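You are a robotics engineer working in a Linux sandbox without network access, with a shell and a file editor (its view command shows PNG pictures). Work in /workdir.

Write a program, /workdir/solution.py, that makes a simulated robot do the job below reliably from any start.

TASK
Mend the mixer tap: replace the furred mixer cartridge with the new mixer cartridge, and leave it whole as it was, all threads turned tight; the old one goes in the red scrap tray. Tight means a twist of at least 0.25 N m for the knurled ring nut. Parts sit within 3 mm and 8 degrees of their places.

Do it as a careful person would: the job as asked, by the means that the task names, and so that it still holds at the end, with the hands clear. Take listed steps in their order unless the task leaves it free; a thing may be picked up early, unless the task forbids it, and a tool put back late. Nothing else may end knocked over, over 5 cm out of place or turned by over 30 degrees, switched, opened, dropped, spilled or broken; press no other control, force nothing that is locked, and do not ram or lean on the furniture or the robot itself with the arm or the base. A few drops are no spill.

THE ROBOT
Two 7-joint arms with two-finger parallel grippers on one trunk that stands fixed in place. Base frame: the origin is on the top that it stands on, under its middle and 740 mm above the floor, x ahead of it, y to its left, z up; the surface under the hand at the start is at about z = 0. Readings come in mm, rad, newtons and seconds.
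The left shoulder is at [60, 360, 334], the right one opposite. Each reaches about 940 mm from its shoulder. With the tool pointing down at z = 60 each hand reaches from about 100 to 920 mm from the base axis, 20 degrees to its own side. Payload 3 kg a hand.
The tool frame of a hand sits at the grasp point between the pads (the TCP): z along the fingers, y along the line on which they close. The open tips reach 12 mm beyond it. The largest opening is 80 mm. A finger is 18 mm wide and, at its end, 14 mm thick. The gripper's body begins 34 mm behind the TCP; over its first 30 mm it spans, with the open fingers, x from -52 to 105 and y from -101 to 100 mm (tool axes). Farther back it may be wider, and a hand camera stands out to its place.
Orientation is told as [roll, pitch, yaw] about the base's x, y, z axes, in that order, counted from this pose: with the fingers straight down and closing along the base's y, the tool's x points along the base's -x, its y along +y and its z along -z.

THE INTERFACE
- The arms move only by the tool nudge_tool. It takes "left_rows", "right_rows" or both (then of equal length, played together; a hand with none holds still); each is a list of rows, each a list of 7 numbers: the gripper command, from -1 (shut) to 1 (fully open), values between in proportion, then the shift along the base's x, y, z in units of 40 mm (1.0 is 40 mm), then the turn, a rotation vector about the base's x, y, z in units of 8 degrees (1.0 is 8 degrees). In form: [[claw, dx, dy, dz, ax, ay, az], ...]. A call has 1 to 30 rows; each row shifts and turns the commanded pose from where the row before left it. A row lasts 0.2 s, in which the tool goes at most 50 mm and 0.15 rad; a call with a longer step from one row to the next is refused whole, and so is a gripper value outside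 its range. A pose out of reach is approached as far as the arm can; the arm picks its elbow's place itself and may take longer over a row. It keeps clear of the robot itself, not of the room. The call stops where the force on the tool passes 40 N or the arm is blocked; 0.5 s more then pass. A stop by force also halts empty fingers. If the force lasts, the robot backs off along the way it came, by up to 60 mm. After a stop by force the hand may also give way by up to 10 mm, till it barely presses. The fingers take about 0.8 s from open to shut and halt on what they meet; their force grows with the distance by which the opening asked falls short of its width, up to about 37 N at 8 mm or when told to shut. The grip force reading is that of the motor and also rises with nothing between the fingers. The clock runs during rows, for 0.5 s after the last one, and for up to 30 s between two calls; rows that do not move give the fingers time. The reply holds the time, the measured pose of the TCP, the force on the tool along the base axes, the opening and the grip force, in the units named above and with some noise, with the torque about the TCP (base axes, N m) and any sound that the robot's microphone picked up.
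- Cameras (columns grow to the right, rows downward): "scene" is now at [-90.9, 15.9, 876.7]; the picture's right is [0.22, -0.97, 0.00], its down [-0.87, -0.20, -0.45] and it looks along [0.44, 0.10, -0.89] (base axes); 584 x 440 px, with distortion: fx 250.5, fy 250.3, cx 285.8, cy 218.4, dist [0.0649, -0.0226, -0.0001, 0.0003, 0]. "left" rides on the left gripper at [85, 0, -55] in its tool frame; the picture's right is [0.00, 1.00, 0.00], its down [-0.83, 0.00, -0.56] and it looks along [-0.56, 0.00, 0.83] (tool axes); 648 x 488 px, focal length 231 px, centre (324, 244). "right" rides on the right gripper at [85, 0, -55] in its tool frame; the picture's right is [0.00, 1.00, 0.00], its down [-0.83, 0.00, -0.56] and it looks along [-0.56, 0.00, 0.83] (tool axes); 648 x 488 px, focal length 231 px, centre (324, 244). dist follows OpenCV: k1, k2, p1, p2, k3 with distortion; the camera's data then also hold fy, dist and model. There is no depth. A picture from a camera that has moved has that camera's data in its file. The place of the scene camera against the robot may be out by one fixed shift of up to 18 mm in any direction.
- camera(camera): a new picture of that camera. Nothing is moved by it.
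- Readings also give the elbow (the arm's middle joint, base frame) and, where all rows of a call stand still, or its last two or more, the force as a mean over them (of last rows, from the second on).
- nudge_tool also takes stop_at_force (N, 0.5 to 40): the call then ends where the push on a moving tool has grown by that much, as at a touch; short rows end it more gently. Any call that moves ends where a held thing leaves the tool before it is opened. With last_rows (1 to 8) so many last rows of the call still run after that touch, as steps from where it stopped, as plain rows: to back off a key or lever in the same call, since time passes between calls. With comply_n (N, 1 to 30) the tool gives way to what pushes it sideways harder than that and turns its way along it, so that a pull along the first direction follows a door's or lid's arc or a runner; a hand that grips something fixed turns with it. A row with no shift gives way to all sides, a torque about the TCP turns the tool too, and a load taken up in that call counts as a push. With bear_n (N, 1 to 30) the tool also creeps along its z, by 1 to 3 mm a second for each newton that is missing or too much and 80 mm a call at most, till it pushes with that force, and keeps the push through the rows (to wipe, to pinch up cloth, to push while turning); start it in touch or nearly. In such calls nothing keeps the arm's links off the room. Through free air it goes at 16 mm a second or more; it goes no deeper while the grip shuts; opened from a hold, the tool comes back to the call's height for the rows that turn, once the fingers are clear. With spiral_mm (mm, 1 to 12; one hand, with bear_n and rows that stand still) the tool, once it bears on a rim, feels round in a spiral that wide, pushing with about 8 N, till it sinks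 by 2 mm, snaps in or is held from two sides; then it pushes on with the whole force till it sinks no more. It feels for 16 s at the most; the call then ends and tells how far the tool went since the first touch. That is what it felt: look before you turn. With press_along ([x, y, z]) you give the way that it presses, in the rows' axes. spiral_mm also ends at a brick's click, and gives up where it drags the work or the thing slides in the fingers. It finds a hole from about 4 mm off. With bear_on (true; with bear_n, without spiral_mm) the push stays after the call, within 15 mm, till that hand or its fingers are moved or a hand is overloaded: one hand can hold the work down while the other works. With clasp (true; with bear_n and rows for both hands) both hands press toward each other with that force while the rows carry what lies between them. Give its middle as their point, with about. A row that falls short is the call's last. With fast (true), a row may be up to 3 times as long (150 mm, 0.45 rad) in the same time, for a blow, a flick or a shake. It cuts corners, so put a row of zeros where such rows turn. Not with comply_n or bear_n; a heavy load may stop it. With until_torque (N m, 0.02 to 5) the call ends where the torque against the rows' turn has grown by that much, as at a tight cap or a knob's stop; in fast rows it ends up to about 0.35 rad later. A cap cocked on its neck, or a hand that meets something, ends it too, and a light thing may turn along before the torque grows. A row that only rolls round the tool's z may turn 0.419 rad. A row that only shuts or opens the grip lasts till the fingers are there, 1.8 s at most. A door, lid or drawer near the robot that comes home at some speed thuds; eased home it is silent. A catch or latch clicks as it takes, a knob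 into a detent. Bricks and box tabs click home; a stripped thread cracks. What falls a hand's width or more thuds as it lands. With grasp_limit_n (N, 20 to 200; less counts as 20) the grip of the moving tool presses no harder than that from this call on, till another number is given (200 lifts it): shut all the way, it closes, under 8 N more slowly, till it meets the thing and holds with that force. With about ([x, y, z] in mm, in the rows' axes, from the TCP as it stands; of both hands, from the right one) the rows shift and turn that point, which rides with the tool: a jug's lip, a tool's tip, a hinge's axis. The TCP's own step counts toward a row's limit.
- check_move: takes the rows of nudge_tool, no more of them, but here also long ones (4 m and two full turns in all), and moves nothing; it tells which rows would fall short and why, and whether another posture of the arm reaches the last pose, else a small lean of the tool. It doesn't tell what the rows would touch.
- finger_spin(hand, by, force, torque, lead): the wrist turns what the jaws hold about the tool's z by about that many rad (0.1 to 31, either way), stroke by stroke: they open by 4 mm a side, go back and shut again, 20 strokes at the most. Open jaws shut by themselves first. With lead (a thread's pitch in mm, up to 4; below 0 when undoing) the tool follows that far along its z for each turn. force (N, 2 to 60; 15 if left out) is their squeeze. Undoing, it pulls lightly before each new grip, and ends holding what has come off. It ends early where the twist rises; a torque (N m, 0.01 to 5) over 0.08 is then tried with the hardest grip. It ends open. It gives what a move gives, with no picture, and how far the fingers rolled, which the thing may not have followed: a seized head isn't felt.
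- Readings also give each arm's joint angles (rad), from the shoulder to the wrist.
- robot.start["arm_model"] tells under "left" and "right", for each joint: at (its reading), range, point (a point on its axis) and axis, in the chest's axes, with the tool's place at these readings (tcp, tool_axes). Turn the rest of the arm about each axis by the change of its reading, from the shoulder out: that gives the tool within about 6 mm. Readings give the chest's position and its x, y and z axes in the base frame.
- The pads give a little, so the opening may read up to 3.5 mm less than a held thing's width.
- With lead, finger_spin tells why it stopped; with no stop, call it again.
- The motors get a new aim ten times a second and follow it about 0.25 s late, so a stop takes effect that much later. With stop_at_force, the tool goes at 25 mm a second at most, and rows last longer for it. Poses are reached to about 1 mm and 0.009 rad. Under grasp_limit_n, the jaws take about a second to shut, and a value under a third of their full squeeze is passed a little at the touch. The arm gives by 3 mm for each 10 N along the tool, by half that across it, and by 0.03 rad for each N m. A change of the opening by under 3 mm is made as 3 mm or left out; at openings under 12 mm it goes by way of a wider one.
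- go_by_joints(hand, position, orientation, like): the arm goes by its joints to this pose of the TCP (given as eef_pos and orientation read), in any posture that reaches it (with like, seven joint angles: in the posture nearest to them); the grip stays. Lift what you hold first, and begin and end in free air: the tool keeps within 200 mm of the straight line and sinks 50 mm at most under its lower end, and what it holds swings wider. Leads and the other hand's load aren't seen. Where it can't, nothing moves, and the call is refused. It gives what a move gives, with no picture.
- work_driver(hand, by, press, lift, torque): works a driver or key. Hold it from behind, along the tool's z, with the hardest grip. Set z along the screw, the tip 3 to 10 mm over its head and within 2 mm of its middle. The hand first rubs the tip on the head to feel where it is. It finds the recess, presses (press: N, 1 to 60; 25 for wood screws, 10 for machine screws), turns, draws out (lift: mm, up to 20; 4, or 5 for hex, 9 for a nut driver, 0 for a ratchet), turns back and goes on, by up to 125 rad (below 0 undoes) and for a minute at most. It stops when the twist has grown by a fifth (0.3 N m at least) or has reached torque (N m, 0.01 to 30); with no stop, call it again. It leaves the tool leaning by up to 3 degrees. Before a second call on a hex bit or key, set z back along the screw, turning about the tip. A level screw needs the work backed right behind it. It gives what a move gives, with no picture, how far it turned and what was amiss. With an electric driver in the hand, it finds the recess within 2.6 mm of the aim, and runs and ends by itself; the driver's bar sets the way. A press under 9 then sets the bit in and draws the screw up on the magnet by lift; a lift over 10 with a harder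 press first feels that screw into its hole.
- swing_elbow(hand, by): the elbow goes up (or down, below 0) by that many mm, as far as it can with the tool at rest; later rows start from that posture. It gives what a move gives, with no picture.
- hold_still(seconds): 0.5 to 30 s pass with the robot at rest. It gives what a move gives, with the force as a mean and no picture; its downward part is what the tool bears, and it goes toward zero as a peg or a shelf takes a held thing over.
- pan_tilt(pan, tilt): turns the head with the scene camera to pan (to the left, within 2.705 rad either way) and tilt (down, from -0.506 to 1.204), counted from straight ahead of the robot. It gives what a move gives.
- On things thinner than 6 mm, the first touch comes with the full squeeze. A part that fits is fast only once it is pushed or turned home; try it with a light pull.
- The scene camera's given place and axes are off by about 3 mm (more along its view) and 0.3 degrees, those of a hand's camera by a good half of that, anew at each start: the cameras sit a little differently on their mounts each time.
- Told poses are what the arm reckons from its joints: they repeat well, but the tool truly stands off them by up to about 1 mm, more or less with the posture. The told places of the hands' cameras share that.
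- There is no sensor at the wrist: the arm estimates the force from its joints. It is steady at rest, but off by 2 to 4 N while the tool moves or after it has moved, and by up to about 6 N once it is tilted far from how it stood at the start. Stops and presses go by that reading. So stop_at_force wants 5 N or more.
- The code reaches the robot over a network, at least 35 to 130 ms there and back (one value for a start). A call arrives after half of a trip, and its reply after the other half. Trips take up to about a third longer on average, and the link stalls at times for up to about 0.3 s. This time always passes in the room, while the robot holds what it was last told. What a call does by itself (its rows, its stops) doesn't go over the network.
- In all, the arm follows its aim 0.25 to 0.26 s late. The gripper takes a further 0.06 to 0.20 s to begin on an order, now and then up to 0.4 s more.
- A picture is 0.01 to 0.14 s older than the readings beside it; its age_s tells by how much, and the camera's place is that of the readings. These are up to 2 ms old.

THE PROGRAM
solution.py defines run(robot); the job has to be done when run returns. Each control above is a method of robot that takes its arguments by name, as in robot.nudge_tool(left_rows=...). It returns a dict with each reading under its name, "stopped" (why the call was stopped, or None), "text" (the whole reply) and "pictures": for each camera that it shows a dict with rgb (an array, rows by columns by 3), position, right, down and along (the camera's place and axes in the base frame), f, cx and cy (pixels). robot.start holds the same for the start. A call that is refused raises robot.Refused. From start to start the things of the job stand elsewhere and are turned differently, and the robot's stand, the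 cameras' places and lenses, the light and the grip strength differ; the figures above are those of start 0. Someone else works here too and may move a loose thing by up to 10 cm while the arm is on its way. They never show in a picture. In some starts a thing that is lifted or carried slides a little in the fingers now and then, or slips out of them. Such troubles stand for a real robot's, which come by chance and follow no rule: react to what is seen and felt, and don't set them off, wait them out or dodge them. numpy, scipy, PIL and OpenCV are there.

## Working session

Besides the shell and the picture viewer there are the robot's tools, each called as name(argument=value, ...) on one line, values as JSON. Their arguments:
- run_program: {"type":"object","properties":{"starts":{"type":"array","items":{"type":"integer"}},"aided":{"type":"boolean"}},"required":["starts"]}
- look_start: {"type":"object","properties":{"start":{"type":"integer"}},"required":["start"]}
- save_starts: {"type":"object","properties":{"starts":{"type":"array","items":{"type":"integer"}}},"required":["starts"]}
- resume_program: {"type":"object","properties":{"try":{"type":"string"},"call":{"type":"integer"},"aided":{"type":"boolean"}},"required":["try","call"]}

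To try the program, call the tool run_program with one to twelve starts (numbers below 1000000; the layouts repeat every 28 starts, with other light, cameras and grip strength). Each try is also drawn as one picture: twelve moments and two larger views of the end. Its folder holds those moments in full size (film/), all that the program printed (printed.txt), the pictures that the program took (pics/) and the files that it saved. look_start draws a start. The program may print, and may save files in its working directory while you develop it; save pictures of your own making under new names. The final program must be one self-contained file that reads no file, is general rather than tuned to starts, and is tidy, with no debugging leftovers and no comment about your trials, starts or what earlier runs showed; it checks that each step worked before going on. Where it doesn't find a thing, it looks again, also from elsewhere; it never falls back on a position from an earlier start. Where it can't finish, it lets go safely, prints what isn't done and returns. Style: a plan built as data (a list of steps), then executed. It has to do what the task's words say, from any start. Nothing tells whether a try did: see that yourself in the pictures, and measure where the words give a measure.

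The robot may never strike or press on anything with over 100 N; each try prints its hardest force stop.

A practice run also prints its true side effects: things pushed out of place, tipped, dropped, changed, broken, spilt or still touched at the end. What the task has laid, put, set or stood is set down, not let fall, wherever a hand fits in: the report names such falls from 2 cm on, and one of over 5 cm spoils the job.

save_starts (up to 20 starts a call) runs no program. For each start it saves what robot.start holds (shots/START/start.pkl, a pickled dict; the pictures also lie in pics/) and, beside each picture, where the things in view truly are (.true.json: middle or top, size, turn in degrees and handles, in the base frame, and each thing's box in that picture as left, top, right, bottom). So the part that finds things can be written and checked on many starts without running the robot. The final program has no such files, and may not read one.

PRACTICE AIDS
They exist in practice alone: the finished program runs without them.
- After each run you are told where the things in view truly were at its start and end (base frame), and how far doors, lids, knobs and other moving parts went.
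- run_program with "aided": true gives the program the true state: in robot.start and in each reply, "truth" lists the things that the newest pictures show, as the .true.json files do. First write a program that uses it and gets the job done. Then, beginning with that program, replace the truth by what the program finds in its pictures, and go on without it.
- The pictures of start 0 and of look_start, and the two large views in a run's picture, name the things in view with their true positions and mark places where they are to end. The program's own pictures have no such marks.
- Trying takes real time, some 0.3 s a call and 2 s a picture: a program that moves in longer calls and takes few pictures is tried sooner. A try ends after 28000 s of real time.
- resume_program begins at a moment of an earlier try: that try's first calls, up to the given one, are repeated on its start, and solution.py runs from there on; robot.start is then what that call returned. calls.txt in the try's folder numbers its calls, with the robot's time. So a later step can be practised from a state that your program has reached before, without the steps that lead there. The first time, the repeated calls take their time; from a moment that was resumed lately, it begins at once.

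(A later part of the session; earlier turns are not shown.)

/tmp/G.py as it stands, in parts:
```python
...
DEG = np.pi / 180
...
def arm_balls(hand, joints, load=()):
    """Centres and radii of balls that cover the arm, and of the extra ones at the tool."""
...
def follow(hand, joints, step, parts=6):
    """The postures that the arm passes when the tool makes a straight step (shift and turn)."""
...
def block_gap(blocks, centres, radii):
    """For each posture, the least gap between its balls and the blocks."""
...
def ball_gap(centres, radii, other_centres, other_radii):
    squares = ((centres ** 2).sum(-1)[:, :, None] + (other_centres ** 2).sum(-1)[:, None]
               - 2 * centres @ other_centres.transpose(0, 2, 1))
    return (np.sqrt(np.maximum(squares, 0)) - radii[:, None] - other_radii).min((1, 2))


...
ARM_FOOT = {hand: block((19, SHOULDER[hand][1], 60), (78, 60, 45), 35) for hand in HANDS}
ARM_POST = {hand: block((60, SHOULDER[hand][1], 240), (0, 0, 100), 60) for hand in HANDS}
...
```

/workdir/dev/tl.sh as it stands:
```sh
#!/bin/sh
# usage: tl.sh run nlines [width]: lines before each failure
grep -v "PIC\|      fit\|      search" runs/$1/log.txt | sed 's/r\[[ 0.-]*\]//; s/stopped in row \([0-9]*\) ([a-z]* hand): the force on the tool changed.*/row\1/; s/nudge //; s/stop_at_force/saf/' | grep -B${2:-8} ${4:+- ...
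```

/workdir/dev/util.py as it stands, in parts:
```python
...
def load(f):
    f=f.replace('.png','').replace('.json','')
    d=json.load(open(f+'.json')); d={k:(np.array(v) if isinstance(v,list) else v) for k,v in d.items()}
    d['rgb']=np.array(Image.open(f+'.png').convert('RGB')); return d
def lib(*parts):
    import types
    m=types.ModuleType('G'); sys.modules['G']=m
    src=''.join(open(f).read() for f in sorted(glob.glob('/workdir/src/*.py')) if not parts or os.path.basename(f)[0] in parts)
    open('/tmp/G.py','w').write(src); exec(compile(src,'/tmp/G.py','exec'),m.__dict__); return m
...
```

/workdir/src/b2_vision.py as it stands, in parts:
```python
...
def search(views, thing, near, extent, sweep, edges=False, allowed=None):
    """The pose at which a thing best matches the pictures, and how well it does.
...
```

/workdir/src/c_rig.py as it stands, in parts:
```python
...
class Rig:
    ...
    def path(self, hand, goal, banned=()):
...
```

```bash
cd /workdir && for s in 7 15 23; do echo "--- $s"; dev/tl.sh 025_start$s 5 190 1; grep "go_by" runs/025_start$s/log.txt | tail -5 | head -1 | grep -o "q\[.*"; done; grep -B3 FAILED runs/025_start21/log.txt runs/025_start14/log.txt -h | cut -c1-170
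```

```text
--- 7
#208 r g34 d[ 0. 0. -77.92] n20 saf=9 -> t407.6 p[257.6 405.1 104.5] o[ -0.11 -14.9 101.18] F[1.7 1.6 0.3] M0.29 w33.5 
 sight [257.9 404.4 4.0 h-172.2 t0.0] moved 0.8 ERR new cartridge: 0.4 -0.9 0.0 -3.2 tilt 0 0.1s
#210 r g34 d[ 0.18 -0.41 0.23] r[ 0.05 0.08 -3.32] n1 -> t408.6 p[258.1 405.3 105.8] o[ -0.11 -15.01 97.8 ] F[ 0. 1.1 -0.8] M0.24 w33.5 
#211 r g34 d[-0.12 -0.53 -0.55] r[-0.02 0.06 0.04] n1 -> t409.4 p[258. 404.1 104.7] o[ -0.11 -14.9 97.92] F[0.7 1.4 0.5] M0.07 w33.5 
#212 r g34 d[ 0. 0. -31.82] n8 saf=9 -> t410.4 p[257.8 404.1 101.3] o[ -0.11 -14.9 97.92] F[1. 2.2 0.2] M0.18 w33.5 
FAILED Failure('the fingers do not get down beside the new cartridge') ['install:1465', 'fetch:1346', 'pick_up:1266']
q[-0.    0.41  0.15  1.18 -0.07  1.42 -0.52] 
--- 15
#221 go_by r -> t416.1 p[300.8 409.9 188.4] o[ 13.58 -34.61 71.96] F[-0.2 -0.5 -1. ] M-0.02 w33.6 q[ 0.94 0.81 0.39 1.53 0.09 0.27 -0.27] 
#222 go_by r -> t417.2 p[245.3 411.7 184.4] o[ 0.11 -29.91 89.32] F[-0.2 0.1 -0.3] M-0.18 w33.6 q[ 1.16 0.75 0.21 1.55 0.01 0.35 -0.29] 
 approach right side 90 lean 30 merit -46 at [245.1 412.2 4.0 h179.3 t0.0] 2.0s
 sight [246.4 412.0 4.0 h-179.4 t0.0] moved 1.3 ERR new cartridge: -0.1 -1.0 0.0 -0.4 tilt 0 0.6s
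#224 r g34 d[ 0. 0. -77.65] n20 saf=9 -> t421.9 p[245.4 411.7 128.4] o[ 0.17 -29.91 89.21] F[ 0.5 0.2 -0.6] M-0.04 w33.6 
FAILED Failure('something is in the way over the new cartridge') ['install:1465', 'fetch:1346', 'pick_up:1264', 'line_up:1226']
q[ 0.03  0.33  0.15  1.22  0.01  1.59 -0.82] 
--- 23
 approach right side 25 lean 0 merit 6 at [220.0 310.0 0.0 h0.0 t0.0] 0.3s
 sight_held in hand [ 1.28 -0.28 17.04] ERR lever: 1.6 0.8 0.5 1.0 tilt 2 0.5s
>> set_down
#39 r g0 d[ -0.36 -0.49 -66.46] r[-0.04 0.09 -0.59] n4 -> t80.4 p[219.1 310.1 63.2] o[ 0.11 -0.23 -155.5 ] F[ 0.2 0.3 -3.3] M0.01 w47.6 
#40 r g0 d[ 0. 0. -53.16] n14 saf=7.0 -> t82.0 p[219.4 310. 48. ] o[ 0.11 -0.23 -155.5 ] F[ 0.2 0.2 -2.2] M0.09 w47.6 
FAILED Failure('the lever does not come to stand where it should') ['lay_aside:1454', 'park:1322', 'set_down:1284']
q[ 1.31  0.1  -0.04  2.27  0.01  0.78  0.98] 
    sight [229.6 173.9 0.0 h155.3 t0.0] moved 0.2 ERR tap: 0.7 0.5 0.0 0.3 tilt 0 0.1s
      fit [229.6 173.9 127.0 h153.8 t0.0] -> [229.6 173.9 125.8 h149.9 t0.0] q0.35 
#459 nudge r g47 d[ 0.   0.  24.2] r[0. 0. 0.] n2  -> t769.1 p[229.7 173.8 214.2] o[ -0.29   0.   134.07] F[ 2.2 -1.9 -1.8] M0.02 w46.8  
FAILED Failure('the ring does not sit in its place') ['install:1469', 'check_on_tap:1400']
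--
#224 nudge r g72 d[  0.    0.  -91.1] r[0. 0. 0.] n23 stop_at_force=9 -> t468.1 p[ 540.1 -190.1   37. ] o[ 0.11 -0.11 99.98] F[ 1.2 -0.2 -0.9] M0.05 w72.4  
#225 PIC right tap(186,145,0,h-197,t0) new c(186,145,75,h-197,t0) lever(460,-70,0,h-90,t0) nut(610,-191,0,h72,t0) shrou(560,-50,0,h-150,t0) scrap(280,-52,0,h-180,t0)
      fit [540.3 -189.4 0.0 h0.0 t0.0] -> [540.3 -189.4 0.0 h0.0 t0.0] q0.00 
FAILED Lost('the nut is not to be seen') ['install:1465', 'fetch:1346', 'pick_up:1264', 'line_up:1230', 'sight:1084']
```

```bash
cd /workdir && grep -n "go_by\|nudge" runs/025_start7/calls.txt | sed -n '178,184p' | cut -c1-220; grep "^#20[5-8]" runs/025_start7/log.txt | cut -c1-200; grep -B2 -A3 "407.6" runs/025_start7/calls.txt | cut -c1-200; python3 - <<'E'
import sys; sys.path.insert(0,'/workdir/dev')
from util import *
G=lib('a'); DEG=G.DEG
np.set_printoptions(precision=1,suppress=True,linewidth=200)
import re
for run,n in (('025_start7',212),('025_start15',224),('025_start23',40),('024_start0',229)):
    P=pickle.load(open(f'runs/{run}/pics.pkl','rb')); p=[p for p in P if p['n']<n][-1]
    l=[l for l in open(f'runs/{run}/log.txt') if l.startswith(f'#{n} ')][0]
    z=float(re.search(r' p\[([^\]]*)\]',l).group(1).split()[2])
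    q=G.follow('right',p['q']['right'],(0,0,z-p['tool'][2,3],0,0,0))[-1:]
    c,r=G.arm_balls('right',q)
    out=[]
    for name,b in (('trunk',G.TRUNK),('foot',[G.ARM_FOOT['left']]),('post',[G.ARM_POST['left']])):
        g=G.block_gap(b,c.transpose(1,0,2),0*r[:1])-r; out.append(f'{name} {g.min():.0f} ball {g.argmin()} {c[0,g.argmin()]}')
    print(run,q[0],*out, 'other',G.ball_gap(c,r,*G.arm_balls('left',p['q']['left'])))
print([len(b) for b in G.LINK_BALLS])
E
```

```text
211:211 409.4 s nudge_tool
212:212 410.4 s nudge_tool
213:213 414.9 s go_by_joints
215:215 420.3 s nudge_tool
217:217 421.3 s nudge_tool
218:218 423.1 s nudge_tool
220:220 425.1 s nudge_tool
#205 go_by r  -> t401.0 p[292.2 444.2 186.1] o[ 15.93 -25.32  72.19] F[-0.1  2.1 -0.1] M0.06 w33.5 q[ 0.89  1.    0.55  1.2  -0.21  0.62 -0.06] 
#206 go_by r  -> t402.2 p[257.8 405.3 182.8] o[ -0.29 -15.01 101.41] F[ 0.8  1.5 -1.2] M0.11 w33.5 q[ 0.88  0.91  0.61  1.29 -0.46  0.84 -0.26] 
#207 PIC right tap(147,181,0,h-178,t0) new c(257,405,4,h-169,t0) lever(300,150,0,h60,t0) shrou(401,-130,0,h-210,t0) scrap(202,-49,0,h-151,t0) grey (258,405,0,h-169,t0) leafl(477,200,0,h-186,t0)
#208 nudge r g34 d[  0.     0.   -77.92] r[0. 0. 0.] n20 stop_at_force=9 -> t407.6 p[257.6 405.1 104.5] o[ -0.11 -14.9  101.18] F[1.7 1.6 0.3] M0.29 w33.5  
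206 402.2 s go_by_joints
207 402.3 s camera
208 407.6 s nudge_tool
209 407.6 s camera
210 408.6 s nudge_tool
211 409.4 s nudge_tool
212 410.4 s nudge_tool
025_start7 [ 0.9  1.   0.5  1.3 -0.5  0.7 -0.3] trunk 168 ball 15 [164.5 -71.7 460.5] foot 40 ball 42 [180.9 376.1 152.9] post 37 ball 36 [189.7 372.3 173.3] other [39.8]
025_start15 [ 1.2  0.8  0.2  1.5  0.   0.3 -0.3] trunk 117 ball 15 [104.7 -71.1 490.8] foot 40 ball 42 [164.8 385.6 174.9] post 21 ball 36 [172.7 375.1 193.1] other [23.]
025_start23 [ 1.3  0.8  0.   1.6 -0.   0.7 -2.2] trunk 91 ball 15 [ 76.6 -69.  492.3] foot 25 ball 32 [187.8 375.8 123.3] post 28 ball 25 [122.2 240.9 255.5] other [32.3]
024_start0 [ 0.9  1.5  1.3  0.7 -1.   1.5 -1.6] trunk 163 ball 15 [174.8 -57.1 405.4] foot 83 ball 44 [198.  413.3 205.1] post 26 ball 25 [185.8 324.9 362.2] other [23.4]
[5, 6, 5, 5, 6, 5, 15]
```

```bash
cd /workdir && ls -la . src dev && cat build.sh && wc -l src/*.py && cat src/a_geometry.py
```

```text
.:
total 1308
drwxr-xr-x 10 agent agent   4096 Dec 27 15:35 .
drwxr-xr-x 22 root  root    4096 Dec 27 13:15 ..
drwxr-xr-x  2 agent agent   4096 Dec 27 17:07 __pycache__
-rwxr-xr-x  1 agent agent    160 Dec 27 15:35 build.sh
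drwxr-xr-x  2 agent agent   4096 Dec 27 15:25 data
drwxr-xr-x  2 agent agent   4096 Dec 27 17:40 dev
-rw-r--r--  1 agent agent 473359 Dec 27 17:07 m0.png
-rw-r--r--  1 agent agent 731516 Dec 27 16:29 m1.png
drwxr-xr-x  2 agent agent   4096 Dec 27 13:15 pics
drwxr-xr-x 75 agent agent   4096 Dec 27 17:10 runs
drwxr-xr-x 30 agent agent   4096 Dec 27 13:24 shots
-rw-r--r--  1 agent agent  80497 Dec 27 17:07 solution.py
drwxr-xr-x  2 agent agent   4096 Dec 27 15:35 src
drwxr-xr-x  3 agent agent   4096 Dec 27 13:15 start0
-rw-r--r--  1 agent agent    584 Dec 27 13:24 summ.py

dev:
total 176
drwxr-xr-x  2 agent agent 4096 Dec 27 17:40 .
drwxr-xr-x 10 agent agent 4096 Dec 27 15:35 ..
-rw-r--r--  1 agent agent 3195 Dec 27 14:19 base.py
-rw-r--r--  1 agent agent  951 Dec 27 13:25 e1.py
-rw-r--r--  1 agent agent 1036 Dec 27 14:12 e10.py
-rw-r--r--  1 agent agent 1263 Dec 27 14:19 e11.py
-rw-r--r--  1 agent agent 1293 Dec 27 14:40 e12.py
-rw-r--r--  1 agent agent 1085 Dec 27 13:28 e2.py
-rw-r--r--  1 agent agent 1276 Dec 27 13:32 e3.py
-rw-r--r--  1 agent agent  336 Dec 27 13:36 e4.py
-rw-r--r--  1 agent agent 1539 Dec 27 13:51 e5.py
-rw-r--r--  1 agent agent 1398 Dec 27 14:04 e6.py
-rw-r--r--  1 agent agent 1177 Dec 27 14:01 e7.py
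-rw-r--r--  1 agent agent  486 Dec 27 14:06 e8.py
-rw-r--r--  1 agent agent 1147 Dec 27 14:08 e9.py
-rw-r--r--  1 agent agent  426 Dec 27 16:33 ed.py
-rw-r--r--  1 agent agent 3154 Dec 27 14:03 kin.py
-rwxr-xr-x  1 agent agent  269 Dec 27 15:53 lg.sh
-rw-r--r--  1 agent agent 1238 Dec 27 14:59 mock.py
-rw-r--r--  1 agent agent  904 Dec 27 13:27 mont.py
-rw-r--r--  1 agent agent 1355 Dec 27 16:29 pv.py
-rw-r--r--  1 agent agent  628 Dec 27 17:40 slides.py
-rw-r--r--  1 agent agent  462 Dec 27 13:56 t1.py
-rw-r--r--  1 agent agent  827 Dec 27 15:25 t10.py
-rw-r--r--  1 agent agent 1127 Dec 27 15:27 t11.py
-rw-r--r--  1 agent agent 1482 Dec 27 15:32 t12.py
-rw-r--r--  1 agent agent  622 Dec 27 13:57 t2.py
-rw-r--r--  1 agent agent 1065 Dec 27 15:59 t20.py
-rw-r--r--  1 agent agent 3026 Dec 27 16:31 t21.py
-rw-r--r--  1 agent agent 1262 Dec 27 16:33 t22.py
-rw-r--r--  1 agent agent 1164 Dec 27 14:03 t3.py
-rw-r--r--  1 agent agent  701 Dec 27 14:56 t4.py
-rw-r--r--  1 agent agent 1482 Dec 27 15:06 t5.py
-rw-r--r--  1 agent agent 1715 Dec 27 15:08 t6.py
-rw-r--r--  1 agent agent 4183 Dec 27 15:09 t7.py
-rw-r--r--  1 agent agent 2342 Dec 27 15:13 t8.py
-rw-r--r--  1 agent agent  806 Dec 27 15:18 t9.py
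-rwxr-xr-x  1 agent agent  338 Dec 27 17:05 tl.sh
-rw-r--r--  1 agent agent 1003 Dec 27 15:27 truth.py
-rw-r--r--  1 agent agent 1210 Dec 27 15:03 util.py
-rw-r--r--  1 agent agent  425 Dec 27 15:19 x_survey.py
-rw-r--r--  1 agent agent 5463 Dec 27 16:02 z_debug.py

src:
total 92
drwxr-xr-x  2 agent agent  4096 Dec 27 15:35 .
drwxr-xr-x 10 agent agent  4096 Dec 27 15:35 ..
-rw-r--r--  1 agent agent 13708 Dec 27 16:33 a_geometry.py
-rw-r--r--  1 agent agent  8326 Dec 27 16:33 b1_things.py
-rw-r--r--  1 agent agent 12025 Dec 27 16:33 b2_vision.py
-rw-r--r--  1 agent agent 11556 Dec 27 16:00 c_rig.py
-rw-r--r--  1 agent agent  9388 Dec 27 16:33 d_bench.py
-rw-r--r--  1 agent agent 20031 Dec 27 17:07 e_job.py
#!/bin/sh
cd /workdir; cat src/*.py > solution.py; [ "$1" = final ] || cat dev/z_debug.py >> solution.py
python3 -m py_compile solution.py && wc -l solution.py
  333 src/a_geometry.py
  170 src/b1_things.py
  227 src/b2_vision.py
  241 src/c_rig.py
  183 src/d_bench.py
  426 src/e_job.py
 1580 total
"""Replace the cartridge of a mixer tap. Lengths are in mm, angles in rad, forces in N.

Every thing has a 4x4 pose with its origin on its underside, z up its axis and x towards its
front (spout, handle, lug, printed face). The job itself is the list PLAN at the end.
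"""
from dataclasses import dataclass
from itertools import product

import cv2
import numpy as np
from scipy.ndimage import map_coordinates
from scipy.optimize import least_squares
from scipy.sparse.csgraph import dijkstra
from scipy.spatial.transform import Rotation

DEG = np.pi / 180
HANDS = ('left', 'right')
OTHER = {'left': 'right', 'right': 'left'}


class Failure(Exception):
    """A step could not be done."""


class Slipped(Failure):
    """The held part has left the fingers."""


class Lost(Failure):
    """A thing is not where it was expected."""

    def __init__(self, name):
        super().__init__(f'the {name} is not to be seen')
        self.name = name


# ---------------------------------------------------------------------------------- poses

def spin(axis, angle):
    """Rotation matrices about the x, y or z axis (0, 1, 2)."""
    angle = np.asarray(angle, float)
    i, j = (axis + 1) % 3, (axis + 2) % 3
    matrix = np.zeros(angle.shape + (3, 3))
    matrix[..., axis, axis] = 1
    matrix[..., i, i] = matrix[..., j, j] = np.cos(angle)
    matrix[..., j, i] = np.sin(angle)
    matrix[..., i, j] = -np.sin(angle)
    return matrix


def pose(x=0.0, y=0.0, z=0.0, heading=0.0, pitch=0.0):
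    result = np.eye(4)
    result[:3, :3] = spin(2, heading) @ spin(1, pitch)
    result[:3, 3] = x, y, z
    return result


def twisted(step):
    """The pose made of a shift and a rotation vector."""
    result = pose(*step[:3])
    result[:3, :3] = Rotation.from_rotvec(step[3:]).as_matrix()
    return result


def difference(start, end):
    """Shift and rotation vector from one pose to another, in base axes."""
    turn = Rotation.from_matrix(end[:3, :3] @ start[:3, :3].T).as_rotvec()
    return np.r_[end[:3, 3] - start[:3, 3], turn]


def raised(place, height):
    return pose(z=height) @ place


def heading_of(place):
    return np.arctan2(place[1, 0] - place[0, 1], place[0, 0] + place[1, 1])


def tilt_of(place):
    return np.arccos(min(1.0, abs(place[2, 2])))


def apart(a, b):
    """Level distance between two poses."""
    return np.linalg.norm(a[:2, 3] - b[:2, 3])


def wrap(angle, period=2 * np.pi):
    return (angle + period / 2) % period - period / 2


def carry(place, points):
    return points @ place[:3, :3].T + place[:3, 3]


FINGERS_DOWN = np.diag([1.0, -1.0, -1.0, 1.0])
ZERO_ORIENTATION = np.diag([-1.0, 1.0, -1.0])


def grasp(height, side=0.0, lean=0.0):
    """Tool pose on a thing's axis; the hand camera is towards the angle `side` from its front."""
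    return pose(z=height, heading=side, pitch=lean) @ FINGERS_DOWN


# ----------------------------------------------------------------------------------- arms

SHOULDER = {'left': np.array([60.0, 360.0, 334.0]), 'right': np.array([60.0, -360.0, 334.0])}
MIRROR = {'left': -1, 'right': 1}
UPPER_ARM, ELBOW_OFFSET, FOREARM, WRIST_OFFSET, TOOL = 316.0, 82.5, 384.0, 88.0, 207.0
LINKS = np.array([[0, 0, 0], [0, 0, 0], [ELBOW_OFFSET, 0, UPPER_ARM], [-ELBOW_OFFSET, 0, FOREARM],
                  [0, 0, 0], [-WRIST_OFFSET, 0, 0], [0, 0, TOOL]])
JOINT_MIN = np.array([-2.862, -1.728, -2.862, 0.5, -2.862, -0.576, -3.648])
JOINT_MAX = np.array([2.862, 1.728, 2.862, 3.037, 2.862, 3.124, 2.077])


def beads(start, end, radius, count):
    """A row of balls (x, y, z, radius)."""
    return [(*centre, radius) for centre in np.linspace(start, end, count)]


LINK_BALLS = [np.array(balls) for balls in (
    beads((0, 0, 0), (0, -75, 0), 56, 3) + beads((0, -40, -70), (0, 0, -150), 58, 2),
    beads((0, 0, 0), (0, 75, 0), 56, 3) + beads((0, 45, 70), (0, 0, 160), 58, 3),
    beads((-82.5, 0, -110), (-40, 30, -30), 56, 3) + beads((0, 0, 0), (0, 58, 0), 55, 2),
    beads((82.5, -58, -384), (0, 0, -290), 56, 4) + [(0, 0, -230, 56)],
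    beads((0, 10, -190), (0, 80, -120), 48, 3) + beads((0, 85, -70), (0, 80, 0), 46, 2)
    + [(0, 35, 0, 50)],
    beads((88, -8, 0), (0, 0, 0), 50, 3) + [(0, 0, -38, 45), (0, 0, 45, 45)],
    beads((0, -72, -75), (0, 72, -75), 33, 5) + beads((0, -80, -54), (0, 80, -54), 22, 6)
    + [(0, 0, -122, 46), (-28, 0, -58, 24), (50, 0, -75, 22), (85, 0, -58, 26)])]
SHOULDER_BALLS = sum(len(balls) for balls in LINK_BALLS[:2])
INNER_BALLS = sum(len(balls) for balls in LINK_BALLS[:5])


def link_frames(hand, joints):
    """Axes and origins of the seven links for each row of joint angles; the last is the tool."""
    joints = np.atleast_2d(joints)
    axes, origin = np.eye(3), np.tile(SHOULDER[hand], (len(joints), 1))
    all_axes, origins = [], []
    for k, link in enumerate(LINKS):
        axes = axes @ (spin(1, joints[:, k]) if k % 2 else spin(2, MIRROR[hand] * joints[:, k]))
        origin = origin + axes @ link
        all_axes.append(axes)
        origins.append(origin)
    return np.stack(all_axes, 1), np.stack(origins, 1)


def tool_pose(hand, joints):
    axes, origins = link_frames(hand, joints)
    result = pose(*origins[0, -1])
    result[:3, :3] = axes[0, -1]
    return result


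def arm_balls(hand, joints, load=()):
    """Centres and radii of balls that cover the arm, and of the extra ones at the tool."""
    axes, origins = link_frames(hand, joints)
    groups = [(k, balls * (1, MIRROR[hand], 1, 1)) for k, balls in enumerate(LINK_BALLS)]
    groups.append((6, np.reshape(load, (-1, 4))))
    centres = [origins[:, k, None] + balls[:, :3] @ axes[:, k].transpose(0, 2, 1)
               for k, balls in groups]
    return np.concatenate(centres, 1), np.concatenate([balls[:, 3] for _, balls in groups])


def joint_room(joints):
    return np.minimum(joints - JOINT_MIN, JOINT_MAX - joints).min(-1)


def angle_about(a, b, axis):
    return np.arctan2((np.cross(a, b) * axis).sum(-1), (a * b).sum(-1))


def postures(hand, target):
    """Joint angles that give the tool pose: one row per solution and angle of the last joint."""
    mirror, tool_z = MIRROR[hand], target[:3, 2]
    q7 = np.arange(JOINT_MIN[6], JOINT_MAX[6], 0.025)
    wrist_x, axis6 = (target[:3, :3] @ spin(2, -mirror * q7))[:, :, :2].transpose(2, 0, 1)
    wrist = target[:3, 3] - TOOL * tool_z + WRIST_OFFSET * wrist_x - SHOULDER[hand]
    span = np.linalg.norm(wrist, axis=1, keepdims=True)
    line = wrist / span
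    upper, fore = np.hypot(UPPER_ARM, ELBOW_OFFSET), np.hypot(FOREARM, ELBOW_OFFSET)
    found = []
    with np.errstate(invalid='ignore'):
        at_shoulder = (np.arccos((upper ** 2 + span ** 2 - fore ** 2) / (2 * upper * span))
                       + np.arctan2(ELBOW_OFFSET, UPPER_ARM))
        at_wrist = (np.arccos((fore ** 2 + span ** 2 - upper ** 2) / (2 * fore * span))
                    + np.arctan2(ELBOW_OFFSET, FOREARM))
        along_x, along_z = (line * wrist_x).sum(1, keepdims=True), line @ tool_z[:, None]
        for wrist_sign in (1, -1):
            q6 = (np.arctan2(-along_x, along_z)
                  + wrist_sign * np.arccos(np.cos(at_wrist) / np.hypot(along_x, along_z)))
            axis5 = np.cos(q6) * tool_z - np.sin(q6) * wrist_x
            outward = (line * np.cos(at_wrist) - axis5) / np.sin(at_wrist)
            axis3 = line * np.cos(at_shoulder) + outward * np.sin(at_shoulder)
            axis4 = np.cross(outward, line)
            for sign in (1, -1):
                q1 = np.arctan2(sign * axis3[:, 1], sign * axis3[:, 0])
                axis2 = spin(2, q1)[:, :, 1]
                found.append(np.column_stack([
                    mirror * q1, sign * np.arccos(axis3[:, 2]),
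                    mirror * angle_about(axis2, axis4, axis3), at_shoulder + at_wrist,
                    mirror * angle_about(axis4, axis6, axis5), wrap(q6 - 1.3) + 1.3, q7]))
        found = np.concatenate(found)
        return found[joint_room(found) > 0.1]


def follow(hand, joints, step, parts=6):
    """The postures that the arm passes when the tool makes a straight step (shift and turn)."""
    units = np.array([1e-3] * 3 + [1.0] * 3)
    start, passed = tool_pose(hand, joints), [np.array(joints, float)]
    for share in np.arange(1, parts + 1) / parts:
        goal = twisted(np.asarray(step) * share)
        goal[:3, 3] += start[:3, 3]
        goal[:3, :3] = goal[:3, :3] @ start[:3, :3]
        now = passed[-1]
        for _ in range(3):
            axes, origins = (item[0] for item in link_frames(hand, now))
            hinges = np.array([axes[k, :, 1] if k % 2 else MIRROR[hand] * axes[k, :, 2]
                               for k in range(7)])
            levers = origins[6] - np.vstack([SHOULDER[hand], origins[:6]])
            jacobian = np.hstack([np.cross(hinges, levers), hinges]) * units
            error = difference(tool_pose(hand, now), goal) * units
            now = now + jacobian @ np.linalg.solve(jacobian.T @ jacobian + 1e-5 * np.eye(6), error)
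        passed.append(now)
    return np.array(passed)


# ------------------------------------------------------------------------------ obstacles

def block(centre, half, radius=0.0, pitch=0.0):
    """A box that is grown by a radius."""
    return pose(*centre, pitch=pitch), np.array(half, float), radius


def column(radius, height):
    return block((0, 0, height / 2), (0.6 * radius, 0.6 * radius, height / 2 - 0.2 * radius),
                 0.4 * radius)


def placed(place, blocks):
    return [(place @ frame, half, radius) for frame, half, radius in blocks]


def block_gap(blocks, centres, radii):
    """For each posture, the least gap between its balls and the blocks."""
    gap = np.full(len(centres), np.inf)
    for frame, half, radius in blocks:
        beyond = np.abs((centres - frame[:3, 3]) @ frame[:3, :3]) - half
        distance = np.linalg.norm(np.maximum(beyond, 0), axis=-1) + np.minimum(beyond.max(-1), 0)
        gap = np.minimum(gap, (distance - radius - radii).min(-1))
    return gap


def ball_gap(centres, radii, other_centres, other_radii):
    squares = ((centres ** 2).sum(-1)[:, :, None] + (other_centres ** 2).sum(-1)[:, None]
               - 2 * centres @ other_centres.transpose(0, 2, 1))
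    return (np.sqrt(np.maximum(squares, 0)) - radii[:, None] - other_radii).min((1, 2))


TRUNK = [block((-80, 0, 475), (0, 0, 385), 25, pitch=-0.197), block((-100, 0, 880), (0, 0, 0), 80),
         column(50, 80), block((-12, 0, 98), (83, 20, 13), 5)]
ARM_FOOT = {hand: block((19, SHOULDER[hand][1], 60), (78, 60, 45), 35) for hand in HANDS}
ARM_POST = {hand: block((60, SHOULDER[hand][1], 240), (0, 0, 100), 60) for hand in HANDS}
ROOM = [block((-1000, 0, 0), (520, 2000, 450)), block((0, 1200, 0), (2000, 500, 450)),
        block((0, -1200, 0), (2000, 500, 450))]


def robot_gap(hand, centres, radii, other_joints=None):
    """Gap between an arm's balls and the rest of the robot."""
    outer = centres[:, INNER_BALLS:], radii[INNER_BALLS:]
    gaps = [block_gap(TRUNK + [ARM_FOOT[OTHER[hand]], ARM_POST[OTHER[hand]]], centres, radii),
            block_gap([ARM_FOOT[hand]], *outer),
            ball_gap(*outer, centres[:, :SHOULDER_BALLS], radii[:SHOULDER_BALLS])]
    if other_joints is not None:
        gaps.append(ball_gap(centres, radii, *arm_balls(OTHER[hand], other_joints)))
    return np.min(gaps, 0)


def awkwardness(joints):
    """How far postures are from the plain one with the elbow up and the joints well in range."""
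    return (10 * np.abs(joints[..., 2]) + 8 * np.abs(joints[..., 4])
            + 80 * np.maximum(0, 0.35 - joint_room(joints)))


def between(start, end, step=0.04):
    return np.linspace(start, end, int(np.abs(end - start).max() / step) + 2)


def find_path(hand, start, goal, slack, banned=()):
    """Postures from start to goal between which `slack` stays positive, or None."""
    rng = np.random.default_rng(len(banned))
    nodes = [start[None], goal[None]]
    for end in (start, goal):
        nodes += [follow(hand, end, (0, 0, 240, 0, 0, 0), 4)[1:], end + rng.normal(0, 0.2, (30, 7))]
    upright = start + rng.uniform(-0.2, 1.2, (120, 1)) * (goal - start)
    upright[:, [0, 6]] += rng.normal(0, 0.35, (120, 2))
    upright[:, [1, 3]] = rng.uniform((-0.9, 0.8), (0.8, 2.6), (120, 2))
    upright[:, [2, 4]] *= rng.uniform(0, 1, (120, 1))
    upright[:, 5] = np.pi - upright[:, 1] - upright[:, 3]
    nodes = np.concatenate(nodes + [upright])
    usable = (joint_room(nodes) > 0.08) & (np.abs(nodes[:, 1]) > 0.12) & (slack(nodes) > 0)
    usable[:2] = True
    nodes = nodes[usable]
    weights = np.array([1.0, 1.0, 0.8, 0.8, 0.5, 0.5, 0.3])
    cost = np.linalg.norm((nodes[:, None] - nodes) * weights, axis=-1) + 0.15
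    for a, b in banned:
        i, j = (np.abs(nodes - end).max(1).argmin() for end in (a, b))
        cost[i, j] = cost[j, i] = 0
    clear = set()
    for _ in range(1500):
        before = dijkstra(cost, indices=0, return_predecessors=True)[1]
        if before[1] < 0:
            return None
        route = [1]
        while route[0]:
            route.insert(0, before[route[0]])
        for i, j in zip(route, route[1:]):
            if (i, j) not in clear and slack(between(nodes[i], nodes[j])).min() < 0:
                cost[i, j] = cost[j, i] = 0
                break
            clear.add((i, j))
        else:
            return nodes[route]
    return None


def rest_posture(outward, q2=-0.2, q4=1.0):
    """The hand held high, with the arm turned outward from straight ahead."""
    return np.array([-outward, q2, 0, q4, 0, np.pi - q2 - q4, -0.8])


REST_POSTURES = np.array([rest_posture(outward, *bend) for outward in np.arange(-10, 151, 10) * DEG
                          for bend in ((-0.45, 1.3), (-0.2, 1.0), (0.25, 0.7))])
```

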